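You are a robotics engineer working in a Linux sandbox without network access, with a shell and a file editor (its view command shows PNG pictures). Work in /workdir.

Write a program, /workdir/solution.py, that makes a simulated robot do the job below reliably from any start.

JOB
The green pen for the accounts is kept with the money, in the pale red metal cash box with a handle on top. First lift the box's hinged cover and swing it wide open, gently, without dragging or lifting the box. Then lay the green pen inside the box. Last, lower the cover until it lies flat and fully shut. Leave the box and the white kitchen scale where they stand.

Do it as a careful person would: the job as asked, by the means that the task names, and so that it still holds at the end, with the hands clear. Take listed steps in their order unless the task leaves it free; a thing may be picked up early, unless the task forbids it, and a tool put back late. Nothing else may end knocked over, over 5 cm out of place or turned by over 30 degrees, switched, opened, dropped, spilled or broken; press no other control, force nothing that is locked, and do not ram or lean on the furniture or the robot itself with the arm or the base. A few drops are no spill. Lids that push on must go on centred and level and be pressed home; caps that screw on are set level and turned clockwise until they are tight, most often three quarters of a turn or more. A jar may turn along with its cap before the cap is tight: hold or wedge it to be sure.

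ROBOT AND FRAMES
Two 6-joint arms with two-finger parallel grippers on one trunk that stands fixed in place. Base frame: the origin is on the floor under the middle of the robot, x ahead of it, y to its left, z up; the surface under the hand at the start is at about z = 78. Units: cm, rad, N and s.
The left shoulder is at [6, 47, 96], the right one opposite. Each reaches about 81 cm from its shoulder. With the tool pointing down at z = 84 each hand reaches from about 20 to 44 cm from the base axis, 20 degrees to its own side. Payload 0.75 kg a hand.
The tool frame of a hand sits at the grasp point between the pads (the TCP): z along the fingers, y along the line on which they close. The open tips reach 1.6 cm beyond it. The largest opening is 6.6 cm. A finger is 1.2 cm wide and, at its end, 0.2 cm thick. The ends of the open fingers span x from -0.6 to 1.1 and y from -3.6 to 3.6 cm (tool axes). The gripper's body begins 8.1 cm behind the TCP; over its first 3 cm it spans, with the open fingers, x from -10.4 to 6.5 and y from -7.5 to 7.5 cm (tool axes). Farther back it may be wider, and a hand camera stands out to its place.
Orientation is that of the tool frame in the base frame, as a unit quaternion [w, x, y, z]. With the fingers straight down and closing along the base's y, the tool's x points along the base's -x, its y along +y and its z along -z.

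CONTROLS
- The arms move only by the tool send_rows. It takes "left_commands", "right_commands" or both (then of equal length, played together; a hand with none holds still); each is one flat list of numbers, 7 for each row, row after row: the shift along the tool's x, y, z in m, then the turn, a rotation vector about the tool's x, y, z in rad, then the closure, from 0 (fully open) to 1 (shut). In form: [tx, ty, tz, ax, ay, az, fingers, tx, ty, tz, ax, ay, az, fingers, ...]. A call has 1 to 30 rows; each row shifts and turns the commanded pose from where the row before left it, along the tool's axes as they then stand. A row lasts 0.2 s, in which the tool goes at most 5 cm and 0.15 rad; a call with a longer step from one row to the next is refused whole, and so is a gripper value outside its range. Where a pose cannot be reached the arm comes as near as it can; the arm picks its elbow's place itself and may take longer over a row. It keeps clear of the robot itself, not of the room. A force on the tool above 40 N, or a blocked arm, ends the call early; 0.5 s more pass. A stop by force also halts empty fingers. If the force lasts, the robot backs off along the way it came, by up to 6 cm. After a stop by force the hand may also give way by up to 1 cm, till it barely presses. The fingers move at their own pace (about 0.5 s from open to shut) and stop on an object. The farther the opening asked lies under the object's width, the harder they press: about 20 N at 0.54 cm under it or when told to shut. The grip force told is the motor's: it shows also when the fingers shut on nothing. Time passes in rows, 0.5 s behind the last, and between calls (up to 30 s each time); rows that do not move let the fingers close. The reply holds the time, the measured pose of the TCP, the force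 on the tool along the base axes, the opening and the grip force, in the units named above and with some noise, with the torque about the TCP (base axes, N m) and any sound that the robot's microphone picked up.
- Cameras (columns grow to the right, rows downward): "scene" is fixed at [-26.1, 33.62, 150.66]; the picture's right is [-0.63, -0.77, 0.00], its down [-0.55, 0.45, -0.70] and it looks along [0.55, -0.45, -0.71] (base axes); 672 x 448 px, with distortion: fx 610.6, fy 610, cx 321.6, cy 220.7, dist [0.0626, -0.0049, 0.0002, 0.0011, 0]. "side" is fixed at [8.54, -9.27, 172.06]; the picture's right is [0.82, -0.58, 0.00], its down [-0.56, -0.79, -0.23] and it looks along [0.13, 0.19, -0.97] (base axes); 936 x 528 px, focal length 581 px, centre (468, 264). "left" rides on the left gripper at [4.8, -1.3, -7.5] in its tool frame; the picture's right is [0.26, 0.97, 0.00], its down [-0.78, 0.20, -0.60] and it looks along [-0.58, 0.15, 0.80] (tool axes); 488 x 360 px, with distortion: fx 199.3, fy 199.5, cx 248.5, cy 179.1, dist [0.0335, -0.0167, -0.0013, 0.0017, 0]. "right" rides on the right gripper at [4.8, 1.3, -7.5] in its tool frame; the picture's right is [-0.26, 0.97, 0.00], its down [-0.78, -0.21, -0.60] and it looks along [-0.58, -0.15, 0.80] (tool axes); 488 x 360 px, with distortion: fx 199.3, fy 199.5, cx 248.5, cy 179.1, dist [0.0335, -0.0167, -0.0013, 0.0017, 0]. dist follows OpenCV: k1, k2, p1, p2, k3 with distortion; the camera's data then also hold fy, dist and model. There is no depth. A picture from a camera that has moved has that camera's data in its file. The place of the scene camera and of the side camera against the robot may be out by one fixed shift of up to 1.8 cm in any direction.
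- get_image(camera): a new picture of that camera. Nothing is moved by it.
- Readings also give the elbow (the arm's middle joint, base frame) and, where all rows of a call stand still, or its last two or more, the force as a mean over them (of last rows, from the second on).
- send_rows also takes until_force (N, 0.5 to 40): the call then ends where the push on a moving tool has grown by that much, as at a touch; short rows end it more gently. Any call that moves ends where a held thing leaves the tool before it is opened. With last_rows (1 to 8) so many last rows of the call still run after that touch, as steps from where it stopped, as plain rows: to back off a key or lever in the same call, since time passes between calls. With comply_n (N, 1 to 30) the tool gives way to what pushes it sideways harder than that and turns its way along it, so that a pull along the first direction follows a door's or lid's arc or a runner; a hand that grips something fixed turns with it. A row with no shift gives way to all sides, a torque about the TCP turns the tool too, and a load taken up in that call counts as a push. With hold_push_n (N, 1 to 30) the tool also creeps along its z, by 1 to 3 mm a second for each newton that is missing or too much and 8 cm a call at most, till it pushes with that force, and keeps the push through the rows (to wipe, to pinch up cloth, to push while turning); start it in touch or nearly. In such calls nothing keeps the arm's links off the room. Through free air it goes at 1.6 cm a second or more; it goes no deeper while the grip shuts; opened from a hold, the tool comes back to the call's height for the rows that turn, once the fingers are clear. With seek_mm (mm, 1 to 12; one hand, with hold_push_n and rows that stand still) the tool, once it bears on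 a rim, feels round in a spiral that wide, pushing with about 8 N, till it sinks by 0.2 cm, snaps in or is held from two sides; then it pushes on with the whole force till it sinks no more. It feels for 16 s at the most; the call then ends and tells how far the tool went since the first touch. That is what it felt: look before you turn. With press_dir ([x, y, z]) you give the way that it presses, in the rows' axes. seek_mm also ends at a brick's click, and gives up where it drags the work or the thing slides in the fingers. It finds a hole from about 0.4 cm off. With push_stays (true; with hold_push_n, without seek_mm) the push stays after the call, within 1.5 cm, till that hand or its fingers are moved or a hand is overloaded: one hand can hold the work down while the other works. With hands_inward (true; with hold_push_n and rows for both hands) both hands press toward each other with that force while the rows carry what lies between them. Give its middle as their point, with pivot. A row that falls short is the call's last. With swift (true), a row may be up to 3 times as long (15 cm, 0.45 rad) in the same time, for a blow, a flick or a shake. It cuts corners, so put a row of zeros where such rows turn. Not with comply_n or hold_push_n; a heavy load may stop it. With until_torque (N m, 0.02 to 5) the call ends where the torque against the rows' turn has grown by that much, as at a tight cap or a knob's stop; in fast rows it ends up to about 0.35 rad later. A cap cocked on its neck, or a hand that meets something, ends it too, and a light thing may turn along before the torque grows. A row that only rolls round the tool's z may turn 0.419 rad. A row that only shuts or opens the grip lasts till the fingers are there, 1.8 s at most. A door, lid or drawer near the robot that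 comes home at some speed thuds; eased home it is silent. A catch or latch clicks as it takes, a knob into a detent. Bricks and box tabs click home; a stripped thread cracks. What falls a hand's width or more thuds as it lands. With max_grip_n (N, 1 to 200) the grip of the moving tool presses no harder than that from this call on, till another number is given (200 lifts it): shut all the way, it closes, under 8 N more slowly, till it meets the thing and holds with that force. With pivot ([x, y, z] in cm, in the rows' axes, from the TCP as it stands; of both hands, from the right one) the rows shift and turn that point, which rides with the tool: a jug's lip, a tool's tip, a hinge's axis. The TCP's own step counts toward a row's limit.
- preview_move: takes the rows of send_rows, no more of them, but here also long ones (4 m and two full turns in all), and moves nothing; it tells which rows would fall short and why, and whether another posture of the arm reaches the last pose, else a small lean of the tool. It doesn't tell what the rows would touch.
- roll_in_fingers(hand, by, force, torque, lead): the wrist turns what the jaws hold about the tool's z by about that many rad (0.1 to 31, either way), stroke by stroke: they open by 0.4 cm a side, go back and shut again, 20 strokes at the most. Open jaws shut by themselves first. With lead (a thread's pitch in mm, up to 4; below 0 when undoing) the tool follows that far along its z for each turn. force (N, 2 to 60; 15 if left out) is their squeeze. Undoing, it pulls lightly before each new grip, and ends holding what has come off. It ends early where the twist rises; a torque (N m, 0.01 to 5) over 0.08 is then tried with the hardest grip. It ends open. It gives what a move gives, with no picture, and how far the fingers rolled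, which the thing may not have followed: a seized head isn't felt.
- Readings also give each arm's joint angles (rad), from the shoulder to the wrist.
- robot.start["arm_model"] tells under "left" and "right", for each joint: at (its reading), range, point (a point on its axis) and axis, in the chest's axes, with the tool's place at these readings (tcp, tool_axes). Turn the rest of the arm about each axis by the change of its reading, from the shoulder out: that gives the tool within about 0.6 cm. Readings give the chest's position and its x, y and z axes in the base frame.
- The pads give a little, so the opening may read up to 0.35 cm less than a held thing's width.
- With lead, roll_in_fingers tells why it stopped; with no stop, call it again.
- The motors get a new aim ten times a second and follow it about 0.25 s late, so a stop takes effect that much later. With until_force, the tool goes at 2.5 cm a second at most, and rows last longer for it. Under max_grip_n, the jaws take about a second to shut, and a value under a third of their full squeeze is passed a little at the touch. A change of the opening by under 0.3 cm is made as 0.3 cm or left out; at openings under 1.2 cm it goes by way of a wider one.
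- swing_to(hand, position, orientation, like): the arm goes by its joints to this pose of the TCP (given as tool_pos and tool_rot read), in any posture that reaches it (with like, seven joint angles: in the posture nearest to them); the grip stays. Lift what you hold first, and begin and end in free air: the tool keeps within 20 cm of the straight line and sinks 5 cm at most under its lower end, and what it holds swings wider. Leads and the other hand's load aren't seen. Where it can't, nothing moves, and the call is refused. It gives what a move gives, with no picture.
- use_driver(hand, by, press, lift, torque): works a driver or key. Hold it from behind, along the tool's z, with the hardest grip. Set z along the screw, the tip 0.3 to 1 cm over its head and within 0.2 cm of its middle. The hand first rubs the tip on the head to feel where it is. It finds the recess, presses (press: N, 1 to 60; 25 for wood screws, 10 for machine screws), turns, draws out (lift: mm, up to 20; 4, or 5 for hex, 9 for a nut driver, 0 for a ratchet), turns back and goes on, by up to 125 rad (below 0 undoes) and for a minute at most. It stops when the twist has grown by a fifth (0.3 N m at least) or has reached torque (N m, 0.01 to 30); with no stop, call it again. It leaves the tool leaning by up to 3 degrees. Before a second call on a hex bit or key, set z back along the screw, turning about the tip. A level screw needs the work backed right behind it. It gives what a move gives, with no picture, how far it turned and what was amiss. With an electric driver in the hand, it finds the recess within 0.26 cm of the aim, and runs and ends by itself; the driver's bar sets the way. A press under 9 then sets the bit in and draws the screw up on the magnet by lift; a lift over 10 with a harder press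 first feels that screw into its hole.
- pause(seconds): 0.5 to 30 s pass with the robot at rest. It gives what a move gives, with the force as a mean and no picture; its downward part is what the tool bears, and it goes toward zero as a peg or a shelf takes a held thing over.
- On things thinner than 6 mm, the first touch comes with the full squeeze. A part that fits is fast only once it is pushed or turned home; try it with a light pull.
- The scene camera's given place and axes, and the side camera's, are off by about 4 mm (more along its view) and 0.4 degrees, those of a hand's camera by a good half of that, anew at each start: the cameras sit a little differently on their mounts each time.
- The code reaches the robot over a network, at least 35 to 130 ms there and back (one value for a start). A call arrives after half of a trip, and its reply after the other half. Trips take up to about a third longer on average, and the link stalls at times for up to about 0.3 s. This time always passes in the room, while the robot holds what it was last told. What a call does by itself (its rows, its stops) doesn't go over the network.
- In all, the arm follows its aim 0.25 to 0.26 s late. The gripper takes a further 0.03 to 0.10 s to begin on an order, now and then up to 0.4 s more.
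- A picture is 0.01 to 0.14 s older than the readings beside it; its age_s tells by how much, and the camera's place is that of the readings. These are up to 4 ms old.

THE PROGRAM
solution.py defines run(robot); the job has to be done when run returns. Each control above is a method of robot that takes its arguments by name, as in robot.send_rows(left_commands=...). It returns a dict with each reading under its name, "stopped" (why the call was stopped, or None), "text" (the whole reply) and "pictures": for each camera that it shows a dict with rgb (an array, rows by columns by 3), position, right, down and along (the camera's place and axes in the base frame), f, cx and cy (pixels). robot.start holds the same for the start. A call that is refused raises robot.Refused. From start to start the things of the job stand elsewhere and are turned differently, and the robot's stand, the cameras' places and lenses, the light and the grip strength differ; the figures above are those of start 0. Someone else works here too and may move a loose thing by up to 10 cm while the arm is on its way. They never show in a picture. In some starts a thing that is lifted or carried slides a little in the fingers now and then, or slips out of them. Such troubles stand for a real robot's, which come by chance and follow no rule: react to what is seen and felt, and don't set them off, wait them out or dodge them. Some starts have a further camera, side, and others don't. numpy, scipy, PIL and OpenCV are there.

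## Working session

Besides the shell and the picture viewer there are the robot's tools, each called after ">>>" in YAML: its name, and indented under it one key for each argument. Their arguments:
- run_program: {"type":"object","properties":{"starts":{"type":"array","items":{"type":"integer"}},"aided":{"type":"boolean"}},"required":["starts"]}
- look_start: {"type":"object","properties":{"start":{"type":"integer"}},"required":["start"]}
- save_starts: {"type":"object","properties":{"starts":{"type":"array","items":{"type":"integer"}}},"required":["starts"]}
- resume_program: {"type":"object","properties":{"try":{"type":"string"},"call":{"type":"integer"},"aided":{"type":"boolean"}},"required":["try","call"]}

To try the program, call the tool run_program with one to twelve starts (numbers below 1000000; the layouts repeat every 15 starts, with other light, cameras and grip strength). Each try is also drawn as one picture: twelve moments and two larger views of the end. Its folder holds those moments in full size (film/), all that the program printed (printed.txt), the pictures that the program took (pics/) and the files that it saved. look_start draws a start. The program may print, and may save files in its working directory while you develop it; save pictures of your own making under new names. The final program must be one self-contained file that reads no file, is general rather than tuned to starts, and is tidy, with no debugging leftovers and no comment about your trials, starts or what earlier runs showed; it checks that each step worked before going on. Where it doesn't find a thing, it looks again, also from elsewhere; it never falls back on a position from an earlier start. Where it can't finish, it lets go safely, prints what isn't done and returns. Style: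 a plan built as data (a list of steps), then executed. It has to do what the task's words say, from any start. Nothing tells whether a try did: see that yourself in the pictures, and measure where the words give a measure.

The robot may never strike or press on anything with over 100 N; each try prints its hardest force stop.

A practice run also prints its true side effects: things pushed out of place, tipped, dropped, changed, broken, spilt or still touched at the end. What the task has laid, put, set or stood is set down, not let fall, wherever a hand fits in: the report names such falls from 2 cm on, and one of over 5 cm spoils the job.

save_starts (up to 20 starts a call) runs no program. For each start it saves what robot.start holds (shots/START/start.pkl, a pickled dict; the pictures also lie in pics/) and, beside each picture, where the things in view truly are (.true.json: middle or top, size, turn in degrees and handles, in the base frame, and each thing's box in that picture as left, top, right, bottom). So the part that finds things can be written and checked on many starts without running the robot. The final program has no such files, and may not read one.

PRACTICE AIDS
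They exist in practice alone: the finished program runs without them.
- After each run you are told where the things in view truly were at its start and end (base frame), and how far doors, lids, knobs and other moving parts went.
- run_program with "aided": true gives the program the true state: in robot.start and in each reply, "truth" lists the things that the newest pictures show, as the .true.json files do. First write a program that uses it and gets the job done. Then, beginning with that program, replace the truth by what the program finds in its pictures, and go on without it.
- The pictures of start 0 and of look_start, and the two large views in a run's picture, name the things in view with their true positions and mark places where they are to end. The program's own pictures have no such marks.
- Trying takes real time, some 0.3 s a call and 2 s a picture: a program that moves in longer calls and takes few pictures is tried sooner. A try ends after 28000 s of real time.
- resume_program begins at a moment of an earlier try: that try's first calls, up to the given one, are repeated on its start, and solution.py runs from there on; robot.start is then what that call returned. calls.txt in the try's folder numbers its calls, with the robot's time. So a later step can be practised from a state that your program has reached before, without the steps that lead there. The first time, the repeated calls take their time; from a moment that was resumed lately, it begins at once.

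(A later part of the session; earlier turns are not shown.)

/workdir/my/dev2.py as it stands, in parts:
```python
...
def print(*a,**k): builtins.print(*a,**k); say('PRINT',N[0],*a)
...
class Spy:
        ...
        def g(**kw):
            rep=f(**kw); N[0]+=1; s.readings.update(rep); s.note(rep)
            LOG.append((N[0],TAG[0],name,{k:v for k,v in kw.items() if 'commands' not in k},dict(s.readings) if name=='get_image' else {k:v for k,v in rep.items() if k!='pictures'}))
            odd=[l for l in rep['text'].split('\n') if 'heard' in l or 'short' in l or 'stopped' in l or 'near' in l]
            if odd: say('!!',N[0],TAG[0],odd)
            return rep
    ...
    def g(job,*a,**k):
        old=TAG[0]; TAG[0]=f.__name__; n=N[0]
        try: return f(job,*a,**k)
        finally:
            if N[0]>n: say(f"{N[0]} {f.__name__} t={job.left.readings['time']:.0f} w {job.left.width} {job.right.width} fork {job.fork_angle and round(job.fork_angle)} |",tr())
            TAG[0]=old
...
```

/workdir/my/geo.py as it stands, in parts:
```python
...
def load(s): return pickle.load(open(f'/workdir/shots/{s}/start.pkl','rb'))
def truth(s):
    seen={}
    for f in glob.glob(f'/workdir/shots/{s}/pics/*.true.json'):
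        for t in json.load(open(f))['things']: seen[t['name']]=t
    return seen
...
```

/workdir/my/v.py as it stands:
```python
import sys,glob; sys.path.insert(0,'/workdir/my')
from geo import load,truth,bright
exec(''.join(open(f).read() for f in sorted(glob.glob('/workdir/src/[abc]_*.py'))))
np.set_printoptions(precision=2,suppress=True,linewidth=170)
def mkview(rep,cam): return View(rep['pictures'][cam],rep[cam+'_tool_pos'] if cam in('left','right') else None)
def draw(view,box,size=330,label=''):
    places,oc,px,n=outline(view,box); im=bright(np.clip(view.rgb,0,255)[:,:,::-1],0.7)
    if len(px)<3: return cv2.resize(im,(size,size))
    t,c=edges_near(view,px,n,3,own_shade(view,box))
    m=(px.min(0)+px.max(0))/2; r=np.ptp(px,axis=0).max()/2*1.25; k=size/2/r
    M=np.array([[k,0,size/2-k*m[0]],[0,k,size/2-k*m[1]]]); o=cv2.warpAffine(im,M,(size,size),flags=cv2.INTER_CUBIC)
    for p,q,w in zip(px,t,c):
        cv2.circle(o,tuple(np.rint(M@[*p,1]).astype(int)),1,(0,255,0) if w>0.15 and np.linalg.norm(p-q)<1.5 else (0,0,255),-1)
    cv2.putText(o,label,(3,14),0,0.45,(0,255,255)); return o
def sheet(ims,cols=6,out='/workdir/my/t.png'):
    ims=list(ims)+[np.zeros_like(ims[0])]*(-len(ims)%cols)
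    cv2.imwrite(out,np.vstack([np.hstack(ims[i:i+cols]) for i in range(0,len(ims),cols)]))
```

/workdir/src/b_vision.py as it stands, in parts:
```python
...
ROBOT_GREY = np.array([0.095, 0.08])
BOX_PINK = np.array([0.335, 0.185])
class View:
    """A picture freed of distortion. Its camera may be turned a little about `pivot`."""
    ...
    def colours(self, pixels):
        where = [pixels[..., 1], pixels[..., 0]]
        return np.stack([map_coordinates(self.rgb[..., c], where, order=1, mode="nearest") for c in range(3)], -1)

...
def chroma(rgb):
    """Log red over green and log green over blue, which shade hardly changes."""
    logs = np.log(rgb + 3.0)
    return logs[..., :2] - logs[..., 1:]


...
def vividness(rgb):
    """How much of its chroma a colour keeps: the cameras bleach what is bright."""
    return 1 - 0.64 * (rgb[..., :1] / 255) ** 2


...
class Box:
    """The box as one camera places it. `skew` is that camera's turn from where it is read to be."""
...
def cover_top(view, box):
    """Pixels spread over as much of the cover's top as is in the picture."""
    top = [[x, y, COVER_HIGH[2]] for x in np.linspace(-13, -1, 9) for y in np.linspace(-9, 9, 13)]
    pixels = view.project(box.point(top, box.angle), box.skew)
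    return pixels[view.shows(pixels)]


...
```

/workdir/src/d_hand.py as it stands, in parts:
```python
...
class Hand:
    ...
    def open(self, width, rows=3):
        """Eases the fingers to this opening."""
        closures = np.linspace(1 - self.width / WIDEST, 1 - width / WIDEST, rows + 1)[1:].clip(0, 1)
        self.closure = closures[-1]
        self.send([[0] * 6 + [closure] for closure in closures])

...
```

```bash
cd /workdir/my && cat > w3.py <<'E'
import pickle
A=pickle.load(open('all.pkl','rb'))
k=0; B=[]
for a in A:
    if (a['run'],a['start'])==(12,68):
        k+=1
        if k>30: continue
    if (a['run'],a['start'])==(21,81) and a['n']>6: continue
    B.append(a)
pickle.dump(B,open('all.pkl','wb')); print(len(B), B[0]['pic'].keys(), B[0]['pic']['rgb'].dtype)
E
python3 w3.py; cat > w4.py <<'E'
from v import *
import pickle
A=pickle.load(open('all.pkl','rb'))
import builtins
wb=white_balanced
import v as V
def rawview(a):
    V.white_balanced=lambda x:x
    r=View(a['pic'],a['pivot']); V.white_balanced=wb; return r
last=None
for a in A:
    if a['run']<18 or a['run']==19: continue
    if a['cam'] not in('left',): continue
    rv=rawview(a); b=Box(**(a['fit'] if a['fit'] and a['fit']['support']>50 else a['box']))
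    if b.angle>20: continue
    c=rv.colours(cover_top(rv,b)); c=c[c[:,0]>50]
    if len(c)<5: continue
    bal=wb(rv.rgb); g=np.log(bal.mean((0,1))/rv.rgb.mean((0,1)))
    sh=np.median(chroma(c)/vividness(c),0)
    m=rv.rgb.reshape(-1,3).mean(0)
    if (a['run'],a['start'])!=last: print(); last=(a['run'],a['start'])
    print(a['run'],a['start'],a['n'],a['tag'][:10],'top',np.median(c,0).round(),'shade',sh,'wb',np.array([g[0],-g[2]]),'after',sh+[g[0],-g[2]],'mean',m.round(),chroma(m))
E
python3 w4.py
```

```text
1012 dict_keys(['position', 'right', 'down', 'along', 'f', 'cx', 'cy', 'fy', 'dist', 'model', 'age_s', 'rgb']) uint8

18 62 6 watch_box top [126.  97.  81.] shade [0.29 0.22] wb [0.03 0.01] after [0.32 0.23] mean [63. 58. 53.] [0.08 0.09]
18 62 9 take_handl top [146. 112.  93.] shade [0.31 0.23] wb [0.04 0.02] after [0.35 0.25] mean [77. 71. 64.] [0.08 0.09]
18 62 12 take_handl top [128.  99.  81.] shade [0.3  0.22] wb [0.04 0.02] after [0.34 0.24] mean [66. 60. 55.] [0.09 0.1 ]
18 62 161 check_shut top [145. 113.  94.] shade [0.3  0.23] wb [0.04 0.01] after [0.34 0.25] mean [70. 63. 57.] [0.1 0.1]

18 63 6 watch_box top [144. 104.  90.] shade [0.39 0.18] wb [-0.05  0.01] after [0.34 0.19] mean [77. 65. 60.] [0.16 0.08]
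18 63 9 take_handl top [145. 103.  89.] shade [0.39 0.18] wb [-0.04  0.02] after [0.35 0.2 ] mean [77. 66. 62.] [0.15 0.05]
18 63 11 take_handl top [155. 112.  97.] shade [0.4  0.18] wb [-0.04  0.02] after [0.36 0.21] mean [78. 66. 63.] [0.16 0.05]
18 63 175 check_shut top [138.  99.  87.] shade [0.39 0.18] wb [-0.05  0.01] after [0.34 0.19] mean [73. 61. 56.] [0.17 0.09]

18 66 6 watch_box top [154. 121. 104.] shade [0.31 0.19] wb [0.05 0.05] after [0.36 0.23] mean [77. 75. 72.] [0.04 0.04]
18 66 8 take_handl top [141. 107.  92.] shade [0.3  0.18] wb [0.05 0.04] after [0.35 0.22] mean [73. 70. 68.] [0.03 0.04]
18 66 11 take_handl top [148. 114.  99.] shade [0.31 0.18] wb [0.05 0.04] after [0.36 0.22] mean [77. 74. 71.] [0.04 0.03]
18 66 158 check_shut top [149. 115.  99.] shade [0.31 0.18] wb [0.05 0.04] after [0.36 0.22] mean [69. 65. 61.] [0.06 0.05]

18 71 6 watch_box top [104.  78.  65.] shade [0.3  0.19] wb [ 0.01 -0.02] after [0.31 0.18] mean [66. 60. 54.] [0.09 0.11]
18 71 8 take_handl top [110.  84.  69.] shade [0.3  0.19] wb [ 0.02 -0.01] after [0.31 0.18] mean [66. 62. 57.] [0.07 0.08]
18 71 11 take_handl top [110.  84.  70.] shade [0.3 0.2] wb [ 0.02 -0.01] after [0.32 0.18] mean [65. 60. 55.] [0.08 0.08]
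18 71 194 check_shut top [104.  80.  66.] shade [0.3  0.19] wb [ 0.02 -0.02] after [0.31 0.18] mean [65. 58. 51.] [0.11 0.12]

18 83 6 watch_box top [125.  87.  72.] shade [0.41 0.21] wb [-0.09 -0.05] after [0.32 0.17] mean [85. 71. 63.] [0.16 0.13]
18 83 9 take_handl top [117.  81.  68.] shade [0.4 0.2] wb [-0.07 -0.04] after [0.33 0.16] mean [77. 66. 61.] [0.14 0.08]
18 83 12 take_handl top [115.  80.  66.] shade [0.4 0.2] wb [-0.07 -0.04] after [0.33 0.16] mean [73. 63. 58.] [0.14 0.09]
18 83 172 check_shut top [116.  80.  66.] shade [0.41 0.21] wb [-0.08 -0.04] after [0.34 0.17] mean [75. 61. 52.] [0.2  0.14]

18 88 6 watch_box top [149. 111.  93.] shade [0.34 0.24] wb [ 0.   -0.02] after [0.35 0.21] mean [86. 78. 69.] [0.1  0.12]
18 88 8 take_handl top [127.  95.  78.] shade [0.33 0.22] wb [ 0.01 -0.02] after [0.34 0.2 ] mean [73. 66. 59.] [0.09 0.11]
18 88 10 take_handl top [135. 102.  84.] shade [0.34 0.22] wb [ 0.01 -0.02] after [0.35 0.21] mean [78. 71. 63.] [0.1  0.11]
18 88 158 check_shut top [124.  93.  77.] shade [0.33 0.22] wb [ 0.   -0.02] after [0.33 0.2 ] mean [67. 59. 52.] [0.12 0.13]

20 61 6 watch_box top [123.  94.  78.] shade [0.31 0.22] wb [-0.02 -0.05] after [0.29 0.17] mean [74. 67. 58.] [0.1  0.13]
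20 61 9 take_handl top [129.  98.  81.] shade [0.32 0.22] wb [-0.01 -0.04] after [0.31 0.18] mean [80. 75. 67.] [0.07 0.1 ]
20 61 11 take_handl top [132. 100.  83.] shade [0.32 0.22] wb [-0.01 -0.04] after [0.31 0.18] mean [80. 74. 67.] [0.08 0.1 ]
20 61 44 hand_cover top [113.  82.  65.] shade [0.33 0.25] wb [-0.01 -0.04] after [0.32 0.21] mean [68. 60. 52.] [0.12 0.12]
20 61 51 watch_box top [136. 104.  86.] shade [0.32 0.22] wb [-0.02 -0.04] after [0.3  0.18] mean [82. 74. 65.] [0.1  0.13]
20 61 53 take_handl top [132. 101.  84.] shade [0.32 0.22] wb [-0.01 -0.04] after [0.31 0.17] mean [81. 74. 66.] [0.09 0.12]
20 61 56 take_handl top [135. 103.  86.] shade [0.32 0.23] wb [-0.01 -0.04] after [0.32 0.18] mean [82. 76. 68.] [0.08 0.1 ]
20 61 228 check_shut top [130.  99.  82.] shade [0.32 0.22] wb [-0.01 -0.04] after [0.3  0.18] mean [74. 66. 57.] [0.11 0.14]

20 64 6 watch_box top [151. 110.  89.] shade [0.39 0.26] wb [-0.04 -0.05] after [0.35 0.21] mean [78. 66. 56.] [0.16 0.15]
20 64 8 take_handl top [143. 103.  85.] shade [0.39 0.24] wb [-0.04 -0.06] after [0.35 0.19] mean [75. 64. 55.] [0.15 0.14]
20 64 11 take_handl top [149. 107.  88.] shade [0.4  0.26] wb [-0.04 -0.05] after [0.36 0.2 ] mean [81. 70. 60.] [0.15 0.14]
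20 64 178 check_shut top [148. 108.  88.] shade [0.4  0.26] wb [-0.04 -0.05] after [0.36 0.21] mean [77. 64. 55.] [0.17 0.16]

20 67 6 watch_box top [160. 119. 111.] shade [0.38 0.1 ] wb [-0.04  0.07] after [0.34 0.17] mean [95. 83. 82.] [0.13 0.01]
20 67 9 take_handl top [143. 104.  98.] shade [0.36 0.09] wb [-0.02  0.08] after [0.34 0.17] mean [89. 79. 81.] [ 0.11 -0.02]
20 67 11 take_handl top [155. 113. 104.] shade [0.38 0.09] wb [-0.02  0.08] after [0.35 0.18] mean [93. 83. 85.] [ 0.11 -0.02]
20 67 177 check_shut top [127.  93.  86.] shade [0.35 0.09] wb [-0.04  0.08] after [0.31 0.16] mean [72. 61. 60.] [0.16 0.02]

20 69 6 watch_box top [137. 105.  91.] shade [0.32 0.18] wb [-0.02 -0.03] after [0.3  0.15] mean [75. 67. 60.] [0.11 0.1 ]
20 69 8 take_handl top [130.  97.  84.] shade [0.33 0.17] wb [-0.01 -0.03] after [0.31 0.14] mean [70. 64. 58.] [0.1  0.09]
20 69 11 take_handl top [135. 103.  90.] shade [0.34 0.18] wb [-0.02 -0.03] after [0.32 0.15] mean [75. 67. 62.] [0.1  0.08]
20 69 169 check_shut top [124.  93.  81.] shade [0.33 0.17] wb [-0.02 -0.03] after [0.31 0.15] mean [65. 58. 51.] [0.12 0.11]

20 70 6 watch_box top [142. 101.  80.] shade [0.42 0.3 ] wb [-0.07 -0.05] after [0.35 0.24] mean [69. 57. 48.] [0.19 0.16]
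20 70 8 take_handl top [136.  96.  74.] shade [0.43 0.3 ] wb [-0.06 -0.05] after [0.37 0.25] mean [72. 61. 52.] [0.16 0.14]
20 70 11 take_handl top [129.  91.  71.] shade [0.42 0.29] wb [-0.05 -0.05] after [0.37 0.24] mean [70. 59. 51.] [0.16 0.13]
20 70 167 check_shut top [144. 101.  80.] shade [0.43 0.3 ] wb [-0.06 -0.05] after [0.37 0.25] mean [70. 56. 47.] [0.2  0.18]

20 72 6 watch_box top [125. 108.  94.] shade [0.17 0.15] wb [0.09 0.02] after [0.26 0.17] mean [69. 68. 63.] [0.01 0.07]
20 72 9 take_handl top [132. 114.  99.] shade [0.17 0.16] wb [0.09 0.02] after [0.26 0.18] mean [70. 72. 70.] [-0.02  0.03]
20 72 12 take_handl top [121. 103.  90.] shade [0.17 0.15] wb [0.08 0.02] after [0.25 0.17] mean [62. 63. 62.] [-0.02  0.03]
20 72 176 check_shut top [125. 108.  95.] shade [0.17 0.15] wb [0.07 0.01] after [0.24 0.15] mean [67. 64. 58.] [0.04 0.1 ]

20 74 6 watch_box top [138. 104.  83.] shade [0.35 0.27] wb [-0.02 -0.05] after [0.32 0.22] mean [70. 62. 54.] [0.12 0.14]
20 74 8 take_handl top [143. 106.  84.] shade [0.37 0.27] wb [-0.02 -0.05] after [0.35 0.22] mean [80. 71. 61.] [0.12 0.14]
20 74 11 take_handl top [130.  95.  75.] shade [0.36 0.27] wb [-0.02 -0.06] after [0.34 0.21] mean [74. 65. 56.] [0.12 0.14]
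20 74 172 check_shut top [135.  99.  80.] shade [0.36 0.27] wb [-0.02 -0.06] after [0.33 0.21] mean [66. 57. 48.] [0.14 0.16]

21 61 6 watch_box top [123.  95.  79.] shade [0.3  0.22] wb [-0.02 -0.05] after [0.29 0.17] mean [74. 67. 58.] [0.1  0.13]
21 61 9 take_handl top [131. 100.  83.] shade [0.31 0.22] wb [-0.01 -0.05] after [0.3  0.17] mean [81. 75. 67.] [0.08 0.1 ]
21 61 12 take_handl top [134. 102.  84.] shade [0.32 0.23] wb [-0.01 -0.04] after [0.31 0.19] mean [81. 74. 67.] [0.08 0.1 ]
21 61 181 check_shut top [123.  95.  78.] shade [0.31 0.22] wb [-0.01 -0.04] after [0.3  0.18] mean [70. 62. 54.] [0.12 0.14]

21 67 6 watch_box top [158. 120. 110.] shade [0.38 0.1 ] wb [-0.04  0.07] after [0.34 0.17] mean [95. 83. 82.] [0.13 0.01]
21 67 9 take_handl top [144. 105.  97.] shade [0.36 0.09] wb [-0.02  0.08] after [0.34 0.17] mean [88. 79. 81.] [ 0.11 -0.02]
21 67 12 take_handl top [142. 104.  96.] shade [0.36 0.09] wb [-0.03  0.09] after [0.34 0.18] mean [85. 76. 77.] [ 0.11 -0.02]
21 67 172 check_shut top [137. 101.  94.] shade [0.36 0.09] wb [-0.03  0.08] after [0.33 0.17] mean [80. 68. 67.] [0.15 0.02]

21 72 6 watch_box top [122. 105.  92.] shade [0.18 0.15] wb [0.09 0.02] after [0.27 0.17] mean [69. 68. 63.] [0.01 0.07]
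21 72 9 take_handl top [132. 115. 101.] shade [0.16 0.15] wb [0.1  0.02] after [0.26 0.17] mean [70. 72. 70.] [-0.03  0.03]
21 72 12 take_handl top [122. 106.  92.] shade [0.16 0.15] wb [0.09 0.02] after [0.26 0.17] mean [61. 63. 61.] [-0.02  0.03]
21 72 208 check_shut top [133. 114. 101.] shade [0.18 0.15] wb [0.08 0.01] after [0.26 0.16] mean [74. 72. 66.] [0.03 0.08]

21 75 6 watch_box top [169. 133. 117.] shade [0.34 0.18] wb [0.01 0.02] after [0.35 0.2 ] mean [81. 75. 70.] [0.08 0.06]
21 75 8 take_handl top [158. 124. 109.] shade [0.32 0.17] wb [0.01 0.02] after [0.34 0.19] mean [79. 73. 69.] [0.08 0.06]
21 75 11 take_handl top [147. 114.  98.] shade [0.33 0.18] wb [0.01 0.02] after [0.35 0.2 ] mean [76. 70. 66.] [0.08 0.06]
21 75 178 check_shut top [151. 119. 103.] shade [0.32 0.17] wb [0.01 0.02] after [0.33 0.19] mean [68. 61. 56.] [0.1  0.08]

21 76 6 watch_box top [135. 102.  89.] shade [0.33 0.16] wb [-0.02  0.02] after [0.31 0.18] mean [75. 67. 62.] [0.11 0.08]
21 76 8 take_handl top [107.  79.  68.] shade [0.32 0.16] wb [-0.01  0.02] after [0.31 0.18] mean [59. 53. 50.] [0.1  0.05]
21 76 11 take_handl top [112.  83.  72.] shade [0.33 0.16] wb [-0.02  0.02] after [0.31 0.18] mean [60. 54. 51.] [0.11 0.05]
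21 76 186 check_shut top [112.  84.  74.] shade [0.32 0.15] wb [-0.01  0.02] after [0.31 0.17] mean [63. 54. 50.] [0.14 0.08]

21 78 6 watch_box top [133.  95.  78.] shade [0.4  0.22] wb [-0.07 -0.02] after [0.33 0.2 ] mean [73. 60. 53.] [0.19 0.12]
21 78 9 take_handl top [140. 100.  83.] shade [0.4  0.22] wb [-0.06 -0.02] after [0.34 0.2 ] mean [74. 62. 56.] [0.17 0.09]
21 78 12 take_handl top [139.  98.  81.] shade [0.41 0.22] wb [-0.06 -0.01] after [0.34 0.21] mean [71. 59. 54.] [0.18 0.09]
21 78 214 check_shut top [127.  92.  76.] shade [0.4  0.22] wb [-0.07 -0.02] after [0.34 0.2 ] mean [69. 56. 49.] [0.2  0.13]

21 80 6 watch_box top [102.  77.  64.] shade [0.3 0.2] wb [ 0.01 -0.02] after [0.3  0.19] mean [58. 52. 45.] [0.11 0.13]
21 80 8 take_handl top [95. 71. 59.] shade [0.3 0.2] wb [-0.   -0.02] after [0.3  0.18] mean [51. 46. 40.] [0.1  0.12]
21 80 11 take_handl top [105.  78.  65.] shade [0.31 0.21] wb [-0.01 -0.02] after [0.3  0.19] mean [56. 51. 45.] [0.1  0.11]
21 80 181 check_shut top [107.  81.  67.] shade [0.3  0.21] wb [ 0.01 -0.02] after [0.31 0.19] mean [60. 52. 45.] [0.13 0.14]

21 81 6 watch_box top [115. 107. 104.] shade [0.08 0.04] wb [-0.04 -0.06] after [ 0.04 -0.01] mean [59. 68. 70.] [-0.14 -0.03]
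```

```bash
cd /workdir/my && cat > w5.py <<'E'
from v import *
import pickle
A=pickle.load(open('all.pkl','rb'))
# which pixels are always the robot in each hand camera
for cam in('left','right'):
    st=np.array([a['pic']['rgb'][...,1] for a in A if a['cam']==cam][::3])
    p=np.percentile(st,97,axis=0); m=np.median(st,axis=0)
    cv2.imwrite(f't_{cam}.png',np.hstack([np.clip(p*2,0,255),np.clip(m*3,0,255)]).astype(np.uint8))
cv2.imwrite('t.png',np.vstack([cv2.imread('t_left.png'),cv2.imread('t_right.png')]))
E
python3 w5.py
```

```text
(no output)
```

View /workdir/my/t.png

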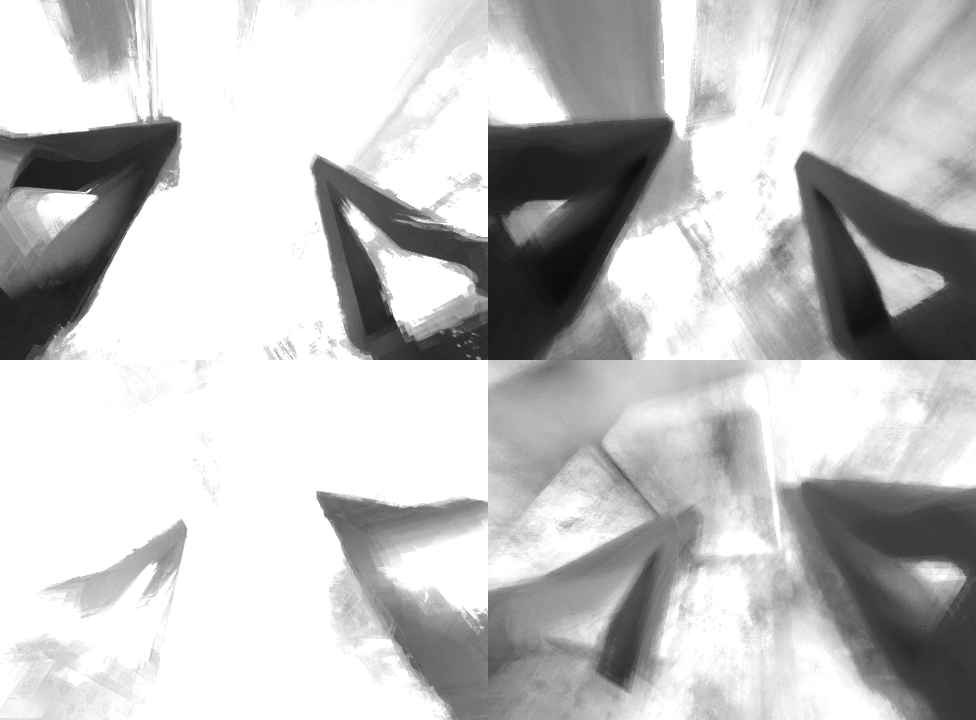

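```bash
cd /workdir/my && cat > w6.py <<'E'
from v import *
import pickle
A=pickle.load(open('all.pkl','rb'))
import v as V
wb=white_balanced
def rawview(p,piv):
    V.white_balanced=lambda x:x
    r=View(p,piv); V.white_balanced=wb; return r
st={cam:np.median(np.array([a['pic']['rgb'][...,1] for a in A if a['cam']==cam and a['width']>6.3][::2]),axis=0) for cam in('left','right')}
M={cam:cv2.erode(((st[cam]<28)&(st[cam]>14)).astype(np.uint8),np.ones((7,7)))>0 for cam in st}
print({c:M[c].sum() for c in M})
pickle.dump(M,open('M.pkl','wb'))
def finger(p,cam):
    c=p['rgb'][M[cam]].astype(float); c=c[(c[:,1]<45)]; m=c.mean(0); return np.log(m[:2]/m[1:]),m
R=[]
for a in A:
    if a['cam'] not in M or a['width']<6.3 or not a['fit'] or a['fit']['support']<50: continue
    rv=rawview(a['pic'],a['pivot']); b=Box(**a['fit'])
    c=rv.colours(cover_top(rv,b)); c=c[c[:,0]>50]
    if len(c)<5 or a['cam']!='left' or b.angle>20: continue
    sh=np.median(chroma(c)/vividness(c),0); f,m=finger(a['pic'],a['cam'])
    R.append([a['start'],*sh,*f,*chroma(rv.rgb.reshape(-1,3).mean(0)),m[1]])
R=np.array(R)
for s in np.unique(R[:,0]): print(R[R[:,0]==s].mean(0).round(3))
for k in(3,5):
  for j in(0,1):
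    p=np.polyfit(R[:,k+j],R[:,1+j],1); print(k,j,p.round(3),np.std(R[:,1+j]-np.polyval(p,R[:,k+j])).round(3))
F=[]
for s in range(60):
    r=load(s)
    for cam in M: F.append([s,*finger(r['pictures'][cam],cam)[0]])
F=np.array(F); print(F.mean(0),F.std(0).round(3),F.min(0),F.max(0)); print(np.corrcoef(F[:,1:].T), np.corrcoef(F[0::2,1],F[1::2,1]))
print(np.sort(F[:,1])); print(np.sort(F[:,2]))
E
python3 w6.py
```

```text
{'left': np.int64(13452), 'right': np.int64(13862)}
[ 1.    0.39  0.2   0.26  0.15  0.19  0.12 11.93]
[12.    0.31  0.15  0.12  0.07  0.09  0.04 20.12]
[60.    0.34  0.2   0.15  0.13  0.12  0.11 20.15]
[61.    0.32  0.22  0.14  0.17  0.09  0.12 21.8 ]
[62.    0.3   0.23  0.07  0.07  0.09  0.1  21.49]
[63.    0.39  0.18  0.21  0.08  0.16  0.06 16.86]
[64.    0.39  0.26  0.18  0.18  0.15  0.15 21.71]
[65.    0.33  0.16  0.14  0.1   0.1   0.07 26.73]
[66.    0.31  0.18  0.04  0.03  0.04  0.04 22.18]
[67.    0.37  0.09  0.17 -0.03  0.13 -0.   23.71]
[68.    0.35  0.24  0.22  0.21  0.15  0.14 16.07]
[69.    0.33  0.17  0.16  0.15  0.1   0.1  23.31]
[70.    0.42  0.3   0.22  0.17  0.18  0.15 17.2 ]
[71.    0.3   0.2   0.08  0.12  0.08  0.09 23.25]
[72.    0.17  0.15  0.01  0.08 -0.    0.06 17.99]
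[73.    0.36  0.19  0.13  0.05  0.12  0.07 15.68]
[74.    0.36  0.27  0.16  0.19  0.12  0.15 22.09]
[75.    0.33  0.17  0.1   0.06  0.08  0.06 21.27]
[76.    0.33  0.16  0.18  0.08  0.12  0.07 14.12]
[78.    0.4   0.22  0.24  0.14  0.18  0.11 15.98]
[80.    0.3   0.21  0.19  0.16  0.11  0.12  8.42]
[83.    0.4   0.21  0.23  0.16  0.15  0.1  19.95]
[88.    0.34  0.22  0.11  0.12  0.1   0.11 21.48]
3 0 [0.71 0.23] 0.03
3 1 [0.58 0.13] 0.024
5 0 [1.08 0.22] 0.025
5 1 [0.86 0.12] 0.02
[29.5   0.14  0.12] [17.32  0.06  0.07] [ 0.    0.   -0.06] [59.    0.33  0.33]
[[1.  0.8]
 [0.8 1. ]] [[1.   0.53]
 [0.53 1.  ]]
[0.   0.01 0.03 0.04 0.04 0.04 0.04 0.05 0.05 0.05 0.06 0.06 0.07 0.07 0.08 0.08 0.08 0.08 0.08 0.08 0.08 0.09 0.09 0.09 0.09 0.09 0.09 0.1  0.1  0.1  0.1  0.1  0.1
 0.1  0.1  0.11 0.11 0.11 0.11 0.11 0.11 0.11 0.11 0.12 0.12 0.12 0.12 0.12 0.12 0.13 0.13 0.13 0.13 0.13 0.13 0.13 0.13 0.13 0.13 0.13 0.14 0.14 0.14 0.14 0.14 0.14
 0.14 0.14 0.14 0.14 0.14 0.15 0.15 0.15 0.15 0.15 0.15 0.16 0.16 0.16 0.16 0.16 0.16 0.16 0.16 0.16 0.17 0.17 0.17 0.17 0.17 0.18 0.19 0.19 0.19 0.19 0.19 0.2  0.2
 0.2  0.2  0.2  0.2  0.21 0.21 0.21 0.21 0.22 0.22 0.23 0.23 0.23 0.23 0.23 0.23 0.24 0.25 0.25 0.27 0.33]
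[-0.06 -0.03 -0.02 -0.01 -0.01 -0.    0.    0.02  0.02  0.03  0.03  0.04  0.04  0.04  0.04  0.04  0.05  0.05  0.05  0.05  0.06  0.06  0.06  0.07  0.08  0.08  0.08  0.08
  0.08  0.08  0.08  0.08  0.08  0.09  0.09  0.09  0.09  0.09  0.09  0.09  0.09  0.09  0.1   0.1   0.1   0.1   0.1   0.1   0.1   0.1   0.1   0.1   0.1   0.1   0.11  0.11
  0.11  0.11  0.11  0.12  0.12  0.12  0.12  0.12  0.12  0.13  0.13  0.13  0.14  0.14  0.14  0.14  0.15  0.15  0.15  0.15  0.15  0.15  0.15  0.15  0.15  0.15  0.16  0.16
  0.16  0.17  0.17  0.17  0.17  0.18  0.18  0.18  0.18  0.18  0.18  0.18  0.18  0.18  0.19  0.19  0.19  0.19  0.2   0.2   0.2   0.2   0.21  0.21  0.22  0.22  0.22  0.22
  0.22  0.23  0.24  0.24  0.25  0.25  0.27  0.33]
```

```bash
cd /workdir/my && cat > w7.py <<'E'
from v import *
import pickle
A=pickle.load(open('all.pkl','rb'))
import v as V
wb=white_balanced
def rawview(p,piv):
    V.white_balanced=lambda x:x
    r=View(p,piv); V.white_balanced=wb; return r
D=[]
def add(src,start,cam,tag,rv,b,ok):
    sh=None
    if ok:
        px=cover_top(rv,b); c=rv.colours(px) if len(px) else np.zeros((0,3)); n0=len(c); c=c[c[:,0]>60]
        if len(c)>25 and len(c)>0.6*n0: sh=np.median(chroma(c)/vividness(c),0)
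    D.append(dict(src=src,start=start,cam=cam,tag=tag,small=cv2.blur(rv.rgb,(5,5))[::3,::3].copy(),shade=sh,angle=b.angle))
for a in A:
    ok=bool(a['fit'] and a['fit']['support']>50)
    add(a['run'],a['start'],a['cam'],a['tag'],rawview(a['pic'],a['pivot']),Box(**(a['fit'] if ok else a['box'])),ok or a['cam'] in('scene','side') or a['start']==81)
for s in range(60):
    r=load(s); P=np.array(truth(s)['cash box lid']['pivot'])
    for cam in r['pictures']:
        add(0,s,cam,'start',rawview(r['pictures'][cam],r[cam+'_tool_pos'] if cam in('left','right') else None),Box(P),True)
pickle.dump(D,open('D.pkl','wb'))
import collections
print(collections.Counter((d['cam'],d['tag'],d['shade'] is not None) for d in D))
E
python3 w7.py
```

```text
Counter({('right', 'fork_cover', True): 107, ('right', 'swing_cover_up', True): 86, ('right', 'close_in_on_pen', False): 84, ('left', 'take_handle', True): 78, ('left', 'watch_box', True): 67, ('right', 'look_into_box', False): 65, ('scene', 'start', True): 60, ('side', 'start', True): 59, ('left', 'x', True): 48, ('left', 'swing_cover_down', True): 46, ('left', 'start', True): 42, ('right', 'lay_pen', False): 38, ('right', 'start', True): 38, ('right', 'find_pen', False): 37, ('left', 'take_handle', False): 28, ('side', 'find_box', True): 27, ('right', 'look_into_box', True): 26, ('scene', 'find_box', True): 25, ('left', 'check_shut', True): 25, ('right', 'check_open', True): 24, ('right', 'start', False): 22, ('left', 'swing_cover_up', True): 20, ('left', 'hand_cover_over', True): 18, ('left', 'start', False): 18, ('left', 'hand_cover_over', False): 10, ('right', 'lay_pen', True): 10, ('left', 'swing_cover_down', False): 9, ('right', 'rest', False): 8, ('side', 'survey', True): 6, ('scene', 'rest', True): 5, ('scene', 'survey', True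): 5, ('left', 'far0', False): 5, ('left', 'near0', False): 5, ('right', 'before28', False): 5, ('right', 'penfar', False): 5, ('right', 'pennear', False): 5, ('right', 'fork80', False): 4, ('right', 'forkend', False): 4, ('right', 'lift', False): 4, ('scene', '', True): 4, ('side', '', True): 4, ('side', 'rest', True): 3, ('right', 'overbox', False): 3, ('right', 'check', False): 3, ('right', 'far100', False): 3, ('right', 'before100', False): 3, ('right', 'down', False): 3, ('right', 'check0', False): 3, ('scene', 'check0', False): 3, ('left', 'check_open', True): 3, ('left', 'rest', False): 2, ('left', 'far', False): 2, ('left', 'near', False): 2, ('scene', 'near', True): 2, ('left', 'at', False): 2, ('right', 'swung', False): 2, ('right', 'out', False): 2, ('left', 'final', False): 2, ('scene', 'final', True): 2, ('scene', 'find_box', False): 2, ('left', 'arc25.7', False): 1, ('left', 'relaxed', False): 1, ('right', 'before', False): 1, ('right', 'forked', False): 1, ('scene', 'forked', False): 1, ('right', 'fork96', False): 1, ('right', 'out2', False): 1, ('right', 'over', False): 1, ('right', 'grip', False): 1, ('left', 'far28', False): 1, ('left', 'near28', False): 1, ('left', 'far21', False): 1, ('left', 'near21', False): 1, ('scene', 'survey', False): 1, ('left', 'far100', False): 1, ('scene', 'find_pen', True): 1, ('side', 'find_pen', True): 1, ('right', 'swing_cover_up', False): 1, ('side', 'start', False): 1})
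```

```bash
cd /workdir/my && cat > w8.py <<'E'
from v import *
import pickle,collections
D=pickle.load(open('D.pkl','rb'))
T=collections.defaultdict(list)
for d in D:
    if d['shade'] is not None and (d['cam']!='left' or d['angle']<60): T[d['start'],d['cam']].append(d['shade'])
T={k:np.median(v,0)-BOX_PINK for k,v in T.items()}
def old(s):
    s=s.reshape(-1,3); shades=chroma(s[(s[:,1]>12)&(s[:,1]<80)]); grey=ROBOT_GREY
    for width in (0.1,0.07,0.05,0.05):
        w=np.exp(-0.5*np.sum(((shades-grey)/width)**2,axis=1)); grey=(w@shades+20*ROBOT_GREY)/(w.sum()+20)
    return 0.75*(grey-ROBOT_GREY)
def gw(s): return chroma(s.reshape(-1,3).mean(0))-[0.11,0.07]
def med(s): return np.median(chroma(s.reshape(-1,3)),0)-[0.11,0.07]
def dark(q):
    def f(s):
        s=s.reshape(-1,3); return np.median(chroma(s[s[:,1]<np.percentile(s[:,1],q)]),0)-ROBOT_GREY
    return f
def shifted(seed,k=0.75,widths=(0.1,0.07,0.05,0.05)):
    def f(s):
        grey=seed(s)+ROBOT_GREY; s=s.reshape(-1,3); shades=chroma(s[(s[:,1]>12)&(s[:,1]<80)])
        for width in widths:
            w=np.exp(-0.5*np.sum(((shades-grey)/width)**2,axis=1))+1e-12; grey=w@shades/w.sum()
        return k*(grey-ROBOT_GREY)
    return f
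def low(q,k):
    def f(s):
        s=s.reshape(-1,3); c=chroma(s[(s[:,1]>12)&(s[:,1]<80)]); 
        return np.median(c[c[:,0]<np.percentile(c[:,0],q)],0)-ROBOT_GREY
    return f
E=dict(old=old,gw=gw,med=med,dark10=dark(10),dark25=dark(25),gws=shifted(gw),meds=shifted(med),d25s=shifted(dark(25)),d25s1=shifted(dark(25),1.0),low50=low(50,1),lows=shifted(low(50,1)),lows9=shifted(low(50,1),0.9))
if __name__=='__main__':
 for gain in([0,0],[-0.2,-0.1],[0.2,0.1],[-0.15,0.15]):
  print('extra cast',gain)
  g=np.exp([gain[0],0,-gain[1]]).astype(np.float32)
  for cam in('scene','side','left','right'):
    DD=[d for d in D if d['cam']==cam and (d['start'],cam) in T and (d['src'] or cam in('scene','side'))][::1 if gain==[0,0] else 3]
    o=f'{cam:6}'
    for n,e in E.items():
        r=np.array([T[d['start'],cam]+gain-e(np.minimum(d['small']*g,255)) for d in DD]); m=np.linalg.norm(r,axis=1)
        o+=f" {n} {np.median(m):.3f}/{np.percentile(m,95):.2f}/{m.max():.2f}"
    print(o,flush=True)
E
python3 w8.py
```

```text
extra cast [0, 0]
scene  old 0.023/0.07/0.08 gw 0.090/0.14/0.20 med 0.033/0.10/0.26 dark10 0.051/0.21/0.25 dark25 0.046/0.30/0.32 gws 0.023/0.07/0.08 meds 0.023/0.07/0.33 d25s 0.038/0.34/0.35 d25s1 0.036/0.46/0.47 low50 0.033/0.10/0.47 lows 0.023/0.07/0.46 lows9 0.024/0.07/0.55
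side   old 0.025/0.07/0.42 gw 0.120/0.18/0.19 med 0.057/0.17/0.22 dark10 0.069/0.28/0.36 dark25 0.046/0.30/0.39 gws 0.025/0.07/0.16 meds 0.026/0.15/0.29 d25s 0.035/0.32/0.34 d25s1 0.026/0.41/0.45 low50 0.022/0.06/0.08 lows 0.025/0.07/0.09 lows9 0.020/0.06/0.07
left   old 0.025/0.08/0.36 gw 0.038/0.13/0.22 med 0.049/0.13/0.26 dark10 0.049/0.13/0.46 dark25 0.039/0.10/0.24 gws 0.026/0.08/0.21 meds 0.026/0.08/0.28 d25s 0.026/0.08/0.26 d25s1 0.026/0.06/0.37 low50 0.031/0.12/0.51 lows 0.025/0.08/0.46 lows9 0.024/0.07/0.55
right  old 0.048/0.15/0.18 gw 0.067/0.13/0.16 med 0.081/0.15/0.19 dark10 0.154/0.27/0.44 dark25 0.136/0.23/0.34 gws 0.048/0.13/0.17 meds 0.054/0.15/0.22 d25s 0.068/0.20/0.24 d25s1 0.077/0.24/0.28 low50 0.038/0.49/0.58 lows 0.049/0.42/0.48 lows9 0.041/0.51/0.57
extra cast [-0.2, -0.1]
scene  old 0.196/0.38/0.40 gw 0.104/0.15/0.21 med 0.038/0.11/0.17 dark10 0.082/0.26/0.27 dark25 0.067/0.33/0.35 gws 0.051/0.10/0.13 meds 0.050/0.10/0.12 d25s 0.071/0.40/0.40 d25s1 0.028/0.47/0.48 low50 0.026/0.07/0.45 lows 0.054/0.11/0.40 lows9 0.032/0.08/0.52
side   old 0.063/0.34/0.38 gw 0.127/0.19/0.20 med 0.078/0.16/0.16 dark10 0.104/0.34/0.39 dark25 0.073/0.36/0.42 gws 0.053/0.10/0.16 meds 0.052/0.09/0.10 d25s 0.053/0.38/0.40 d25s1 0.032/0.42/0.47 low50 0.021/0.04/0.05 lows 0.051/0.09/0.10 lows9 0.027/0.06/0.06
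left   old 0.166/0.43/0.47 gw 0.043/0.15/0.18 med 0.074/0.16/0.18 dark10 0.106/0.18/0.48 dark25 0.084/0.15/0.19 gws 0.084/0.15/0.18 meds 0.085/0.15/0.18 d25s 0.088/0.15/0.17 d25s1 0.043/0.09/0.13 low50 0.032/0.13/0.49 lows 0.083/0.15/0.39 lows9 0.054/0.11/0.51
right  old 0.203/0.41/0.44 gw 0.077/0.14/0.18 med 0.088/0.17/0.20 dark10 0.197/0.35/0.47 dark25 0.177/0.27/0.33 gws 0.103/0.17/0.21 meds 0.113/0.21/0.27 d25s 0.141/0.28/0.32 d25s1 0.120/0.27/0.30 low50 0.042/0.44/0.53 lows 0.095/0.34/0.41 lows9 0.063/0.47/0.53
extra cast [0.2, 0.1]
scene  old 0.089/0.12/0.25 gw 0.092/0.13/0.19 med 0.040/0.09/0.14 dark10 0.038/0.18/0.20 dark25 0.040/0.27/0.29 gws 0.088/0.12/0.12 meds 0.088/0.12/0.12 d25s 0.098/0.27/0.27 d25s1 0.049/0.44/0.45 low50 0.047/0.09/0.48 lows 0.088/0.12/0.53 lows9 0.059/0.09/0.59
side   old 0.092/0.23/0.39 gw 0.109/0.17/0.17 med 0.059/0.13/0.14 dark10 0.042/0.27/0.33 dark25 0.028/0.32/0.36 gws 0.092/0.14/0.14 meds 0.091/0.14/0.14 d25s 0.097/0.24/0.28 d25s1 0.038/0.38/0.44 low50 0.034/0.07/0.07 lows 0.092/0.14/0.14 lows9 0.053/0.09/0.10
left   old 0.074/0.34/0.58 gw 0.038/0.13/0.16 med 0.037/0.11/0.11 dark10 0.045/0.10/0.41 dark25 0.027/0.06/0.07 gws 0.063/0.13/0.17 meds 0.063/0.13/0.17 d25s 0.064/0.13/0.17 d25s1 0.023/0.06/0.08 low50 0.047/0.17/0.53 lows 0.066/0.14/0.52 lows9 0.036/0.09/0.59
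right  old 0.063/0.30/0.49 gw 0.057/0.12/0.17 med 0.058/0.13/0.16 dark10 0.126/0.25/0.40 dark25 0.106/0.20/0.24 gws 0.051/0.11/0.20 meds 0.053/0.11/0.20 d25s 0.054/0.12/0.20 d25s1 0.055/0.20/0.25 low50 0.042/0.50/0.59 lows 0.072/0.49/0.55 lows9 0.043/0.55/0.61
extra cast [-0.15, 0.15]
scene  old 0.077/0.10/0.11 gw 0.093/0.14/0.19 med 0.029/0.10/0.16 dark10 0.064/0.22/0.23 dark25 0.058/0.29/0.31 gws 0.076/0.10/0.11 meds 0.076/0.10/0.11 d25s 0.078/0.34/0.35 d25s1 0.044/0.45/0.46 low50 0.042/0.08/0.46 lows 0.076/0.10/0.46 lows9 0.050/0.08/0.55
side   old 0.075/0.10/0.10 gw 0.113/0.17/0.18 med 0.057/0.14/0.15 dark10 0.078/0.30/0.35 dark25 0.053/0.33/0.39 gws 0.075/0.10/0.17 meds 0.075/0.10/0.10 d25s 0.083/0.31/0.35 d25s1 0.035/0.39/0.45 low50 0.030/0.06/0.07 lows 0.075/0.10/0.10 lows9 0.047/0.07/0.08
left   old 0.083/0.14/0.38 gw 0.035/0.14/0.17 med 0.048/0.14/0.16 dark10 0.101/0.14/0.45 dark25 0.074/0.12/0.13 gws 0.081/0.12/0.15 meds 0.081/0.13/0.15 d25s 0.081/0.12/0.15 d25s1 0.041/0.07/0.09 low50 0.041/0.15/0.51 lows 0.080/0.13/0.45 lows9 0.052/0.09/0.54
right  old 0.107/0.19/0.23 gw 0.069/0.13/0.16 med 0.086/0.16/0.19 dark10 0.176/0.31/0.43 dark25 0.151/0.24/0.30 gws 0.100/0.16/0.18 meds 0.109/0.18/0.22 d25s 0.116/0.21/0.25 d25s1 0.091/0.23/0.28 low50 0.049/0.46/0.55 lows 0.096/0.41/0.47 lows9 0.067/0.51/0.56
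```

```bash
cd /workdir/my && cat > w9.py <<'E'
from w8 import *
def gw2(off):
    return lambda s: chroma(s.reshape(-1,3).mean(0))-off
E=dict(old=old,gws=shifted(gw),gws9=shifted(gw,0.9),gws1=shifted(gw,1.0),g2=shifted(gw2([0.15,0.1]),0.9),g3=shifted(gw2([0.19,0.13]),0.9))
for gain in([0,0],[-0.2,-0.1],[0.15,0.1]):
  print('extra cast',gain)
  g=np.exp([gain[0],0,-gain[1]]).astype(np.float32)
  for cam in('scene','side','left','right'):
    DD=[d for d in D if d['cam']==cam and (d['start'],cam) in T and (d['src'] or cam in('scene','side'))][::1 if gain==[0,0] else 3]
    o=f'{cam:6}'
    for n,e in E.items():
        r=np.array([T[d['start'],cam]+gain-e(np.minimum(d['small']*g,255)) for d in DD]); m=np.linalg.norm(r,axis=1)
        o+=f" {n} {r.mean(0)} {np.median(m):.3f}/{np.percentile(m,95):.2f}/{m.max():.2f}"
        if n=='g2' and gain==[0,0]:
            for d,x,y in zip(DD,r,m):
                if y>0.125: print('    ',cam,d['src'],d['start'],d['tag'],x,T[d['start'],cam])
    print(o,flush=True)
E
python3 w9.py
```

```text
extra cast [0, 0]
scene  old [0.01 0.02] 0.023/0.07/0.08 gws [0.01 0.02] 0.023/0.07/0.08 gws9 [0.01 0.02] 0.025/0.06/0.07 gws1 [0.01 0.02] 0.023/0.07/0.08 g2 [0.01 0.02] 0.024/0.07/0.08 g3 [0.01 0.02] 0.024/0.07/0.08
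side   old [0.   0.01] 0.025/0.07/0.42 gws [0.   0.01] 0.025/0.07/0.16 gws9 [0.   0.01] 0.020/0.06/0.18 gws1 [0.   0.01] 0.021/0.07/0.19 g2 [0.01 0.01] 0.019/0.06/0.07 g3 [0.01 0.01] 0.020/0.06/0.07
left   old [-0.01  0.  ] 0.025/0.08/0.36 gws [-0.01 -0.  ] 0.026/0.08/0.21 gws9 [-0.01 -0.  ] 0.027/0.06/0.27 gws1 [-0.02 -0.  ] 0.027/0.07/0.30 g2 [-0.01 -0.  ] 0.024/0.06/0.08 g3 [-0.01 -0.  ] 0.024/0.06/0.08
     right 18 71 swing_cover_up [-0.12 -0.05] [-0.08  0.  ]
     right 18 83 swing_cover_up [0.05 0.13] [0.12 0.2 ]
     right 18 83 swing_cover_up [0.05 0.13] [0.12 0.2 ]
     right 18 83 swing_cover_up [0.05 0.13] [0.12 0.2 ]
     right 18 83 check_open [0.05 0.12] [0.12 0.2 ]
     right 18 83 look_into_box [0.05 0.12] [0.12 0.2 ]
     right 18 83 look_into_box [0.04 0.12] [0.12 0.2 ]
     right 18 83 look_into_box [0.04 0.12] [0.12 0.2 ]
     right 18 83 find_pen [0.05 0.13] [0.12 0.2 ]
     right 18 83 close_in_on_pen [0.04 0.12] [0.12 0.2 ]
     right 18 83 close_in_on_pen [0.04 0.13] [0.12 0.2 ]
     right 18 83 lay_pen [0.04 0.12] [0.12 0.2 ]
     right 18 83 lay_pen [0.05 0.12] [0.12 0.2 ]
     right 18 83 fork_cover [0.05 0.12] [0.12 0.2 ]
     right 18 83 fork_cover [0.05 0.12] [0.12 0.2 ]
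right  old [-0.02 -0.  ] 0.048/0.15/0.18 gws [-0.03 -0.  ] 0.048/0.13/0.17 gws9 [-0.03 -0.  ] 0.040/0.13/0.19 gws1 [-0.03 -0.01] 0.038/0.13/0.20 g2 [-0.02  0.  ] 0.039/0.10/0.14 g3 [-0.01  0.01] 0.036/0.08/0.15
extra cast [-0.2, -0.1]
scene  old [-0.16 -0.1 ] 0.196/0.38/0.40 gws [-0.05 -0.02] 0.051/0.10/0.13 gws9 [-0.02 -0.  ] 0.030/0.07/0.09 gws1 [-0.    0.01] 0.024/0.06/0.07 g2 [-0.02 -0.  ] 0.031/0.07/0.09 g3 [-0.02 -0.  ] 0.032/0.07/0.09
side   old [-0.09 -0.06] 0.063/0.34/0.38 gws [-0.05 -0.02] 0.053/0.10/0.16 gws9 [-0.03 -0.01] 0.029/0.07/0.14 gws1 [-0.01  0.  ] 0.022/0.05/0.13 g2 [-0.02 -0.  ] 0.027/0.06/0.06 g3 [-0.02 -0.  ] 0.027/0.06/0.06
left   old [-0.16 -0.09] 0.166/0.43/0.47 gws [-0.07 -0.03] 0.084/0.15/0.18 gws9 [-0.05 -0.02] 0.056/0.11/0.15 gws1 [-0.04 -0.01] 0.039/0.09/0.14 g2 [-0.05 -0.02] 0.055/0.10/0.13 g3 [-0.05 -0.02] 0.053/0.10/0.13
right  old [-0.18 -0.1 ] 0.203/0.41/0.44 gws [-0.09 -0.03] 0.103/0.17/0.21 gws9 [-0.06 -0.02] 0.066/0.16/0.20 gws1 [-0.04 -0.01] 0.047/0.15/0.20 g2 [-0.05 -0.01] 0.058/0.11/0.17 g3 [-0.05 -0.01] 0.055/0.11/0.16
extra cast [0.15, 0.1]
scene  old [0.05 0.05] 0.077/0.11/0.12 gws [0.05 0.04] 0.076/0.11/0.11 gws9 [0.03 0.03] 0.053/0.09/0.09 gws1 [0.02 0.02] 0.039/0.07/0.08 g2 [0.03 0.03] 0.054/0.09/0.09 g3 [0.03 0.03] 0.054/0.09/0.09
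side   old [0.06 0.05] 0.080/0.17/0.24 gws [0.05 0.04] 0.081/0.13/0.13 gws9 [0.03 0.03] 0.049/0.08/0.16 gws1 [0.01 0.02] 0.030/0.06/0.20 g2 [0.03 0.03] 0.047/0.08/0.09 g3 [0.03 0.03] 0.047/0.08/0.09
left   old [0.06 0.05] 0.058/0.16/0.53 gws [0.04 0.03] 0.049/0.12/0.16 gws9 [0.01 0.02] 0.027/0.08/0.11 gws1 [-0.    0.01] 0.024/0.06/0.11 g2 [0.02 0.02] 0.027/0.07/0.11 g3 [0.02 0.02] 0.029/0.07/0.11
right  old [0.04 0.05] 0.051/0.20/0.38 gws [0.01 0.03] 0.043/0.11/0.20 gws9 [-0.01  0.01] 0.036/0.11/0.16 gws1 [-0.02  0.  ] 0.038/0.12/0.16 g2 [0.   0.02] 0.034/0.09/0.16 g3 [0.01 0.02] 0.033/0.09/0.16
```

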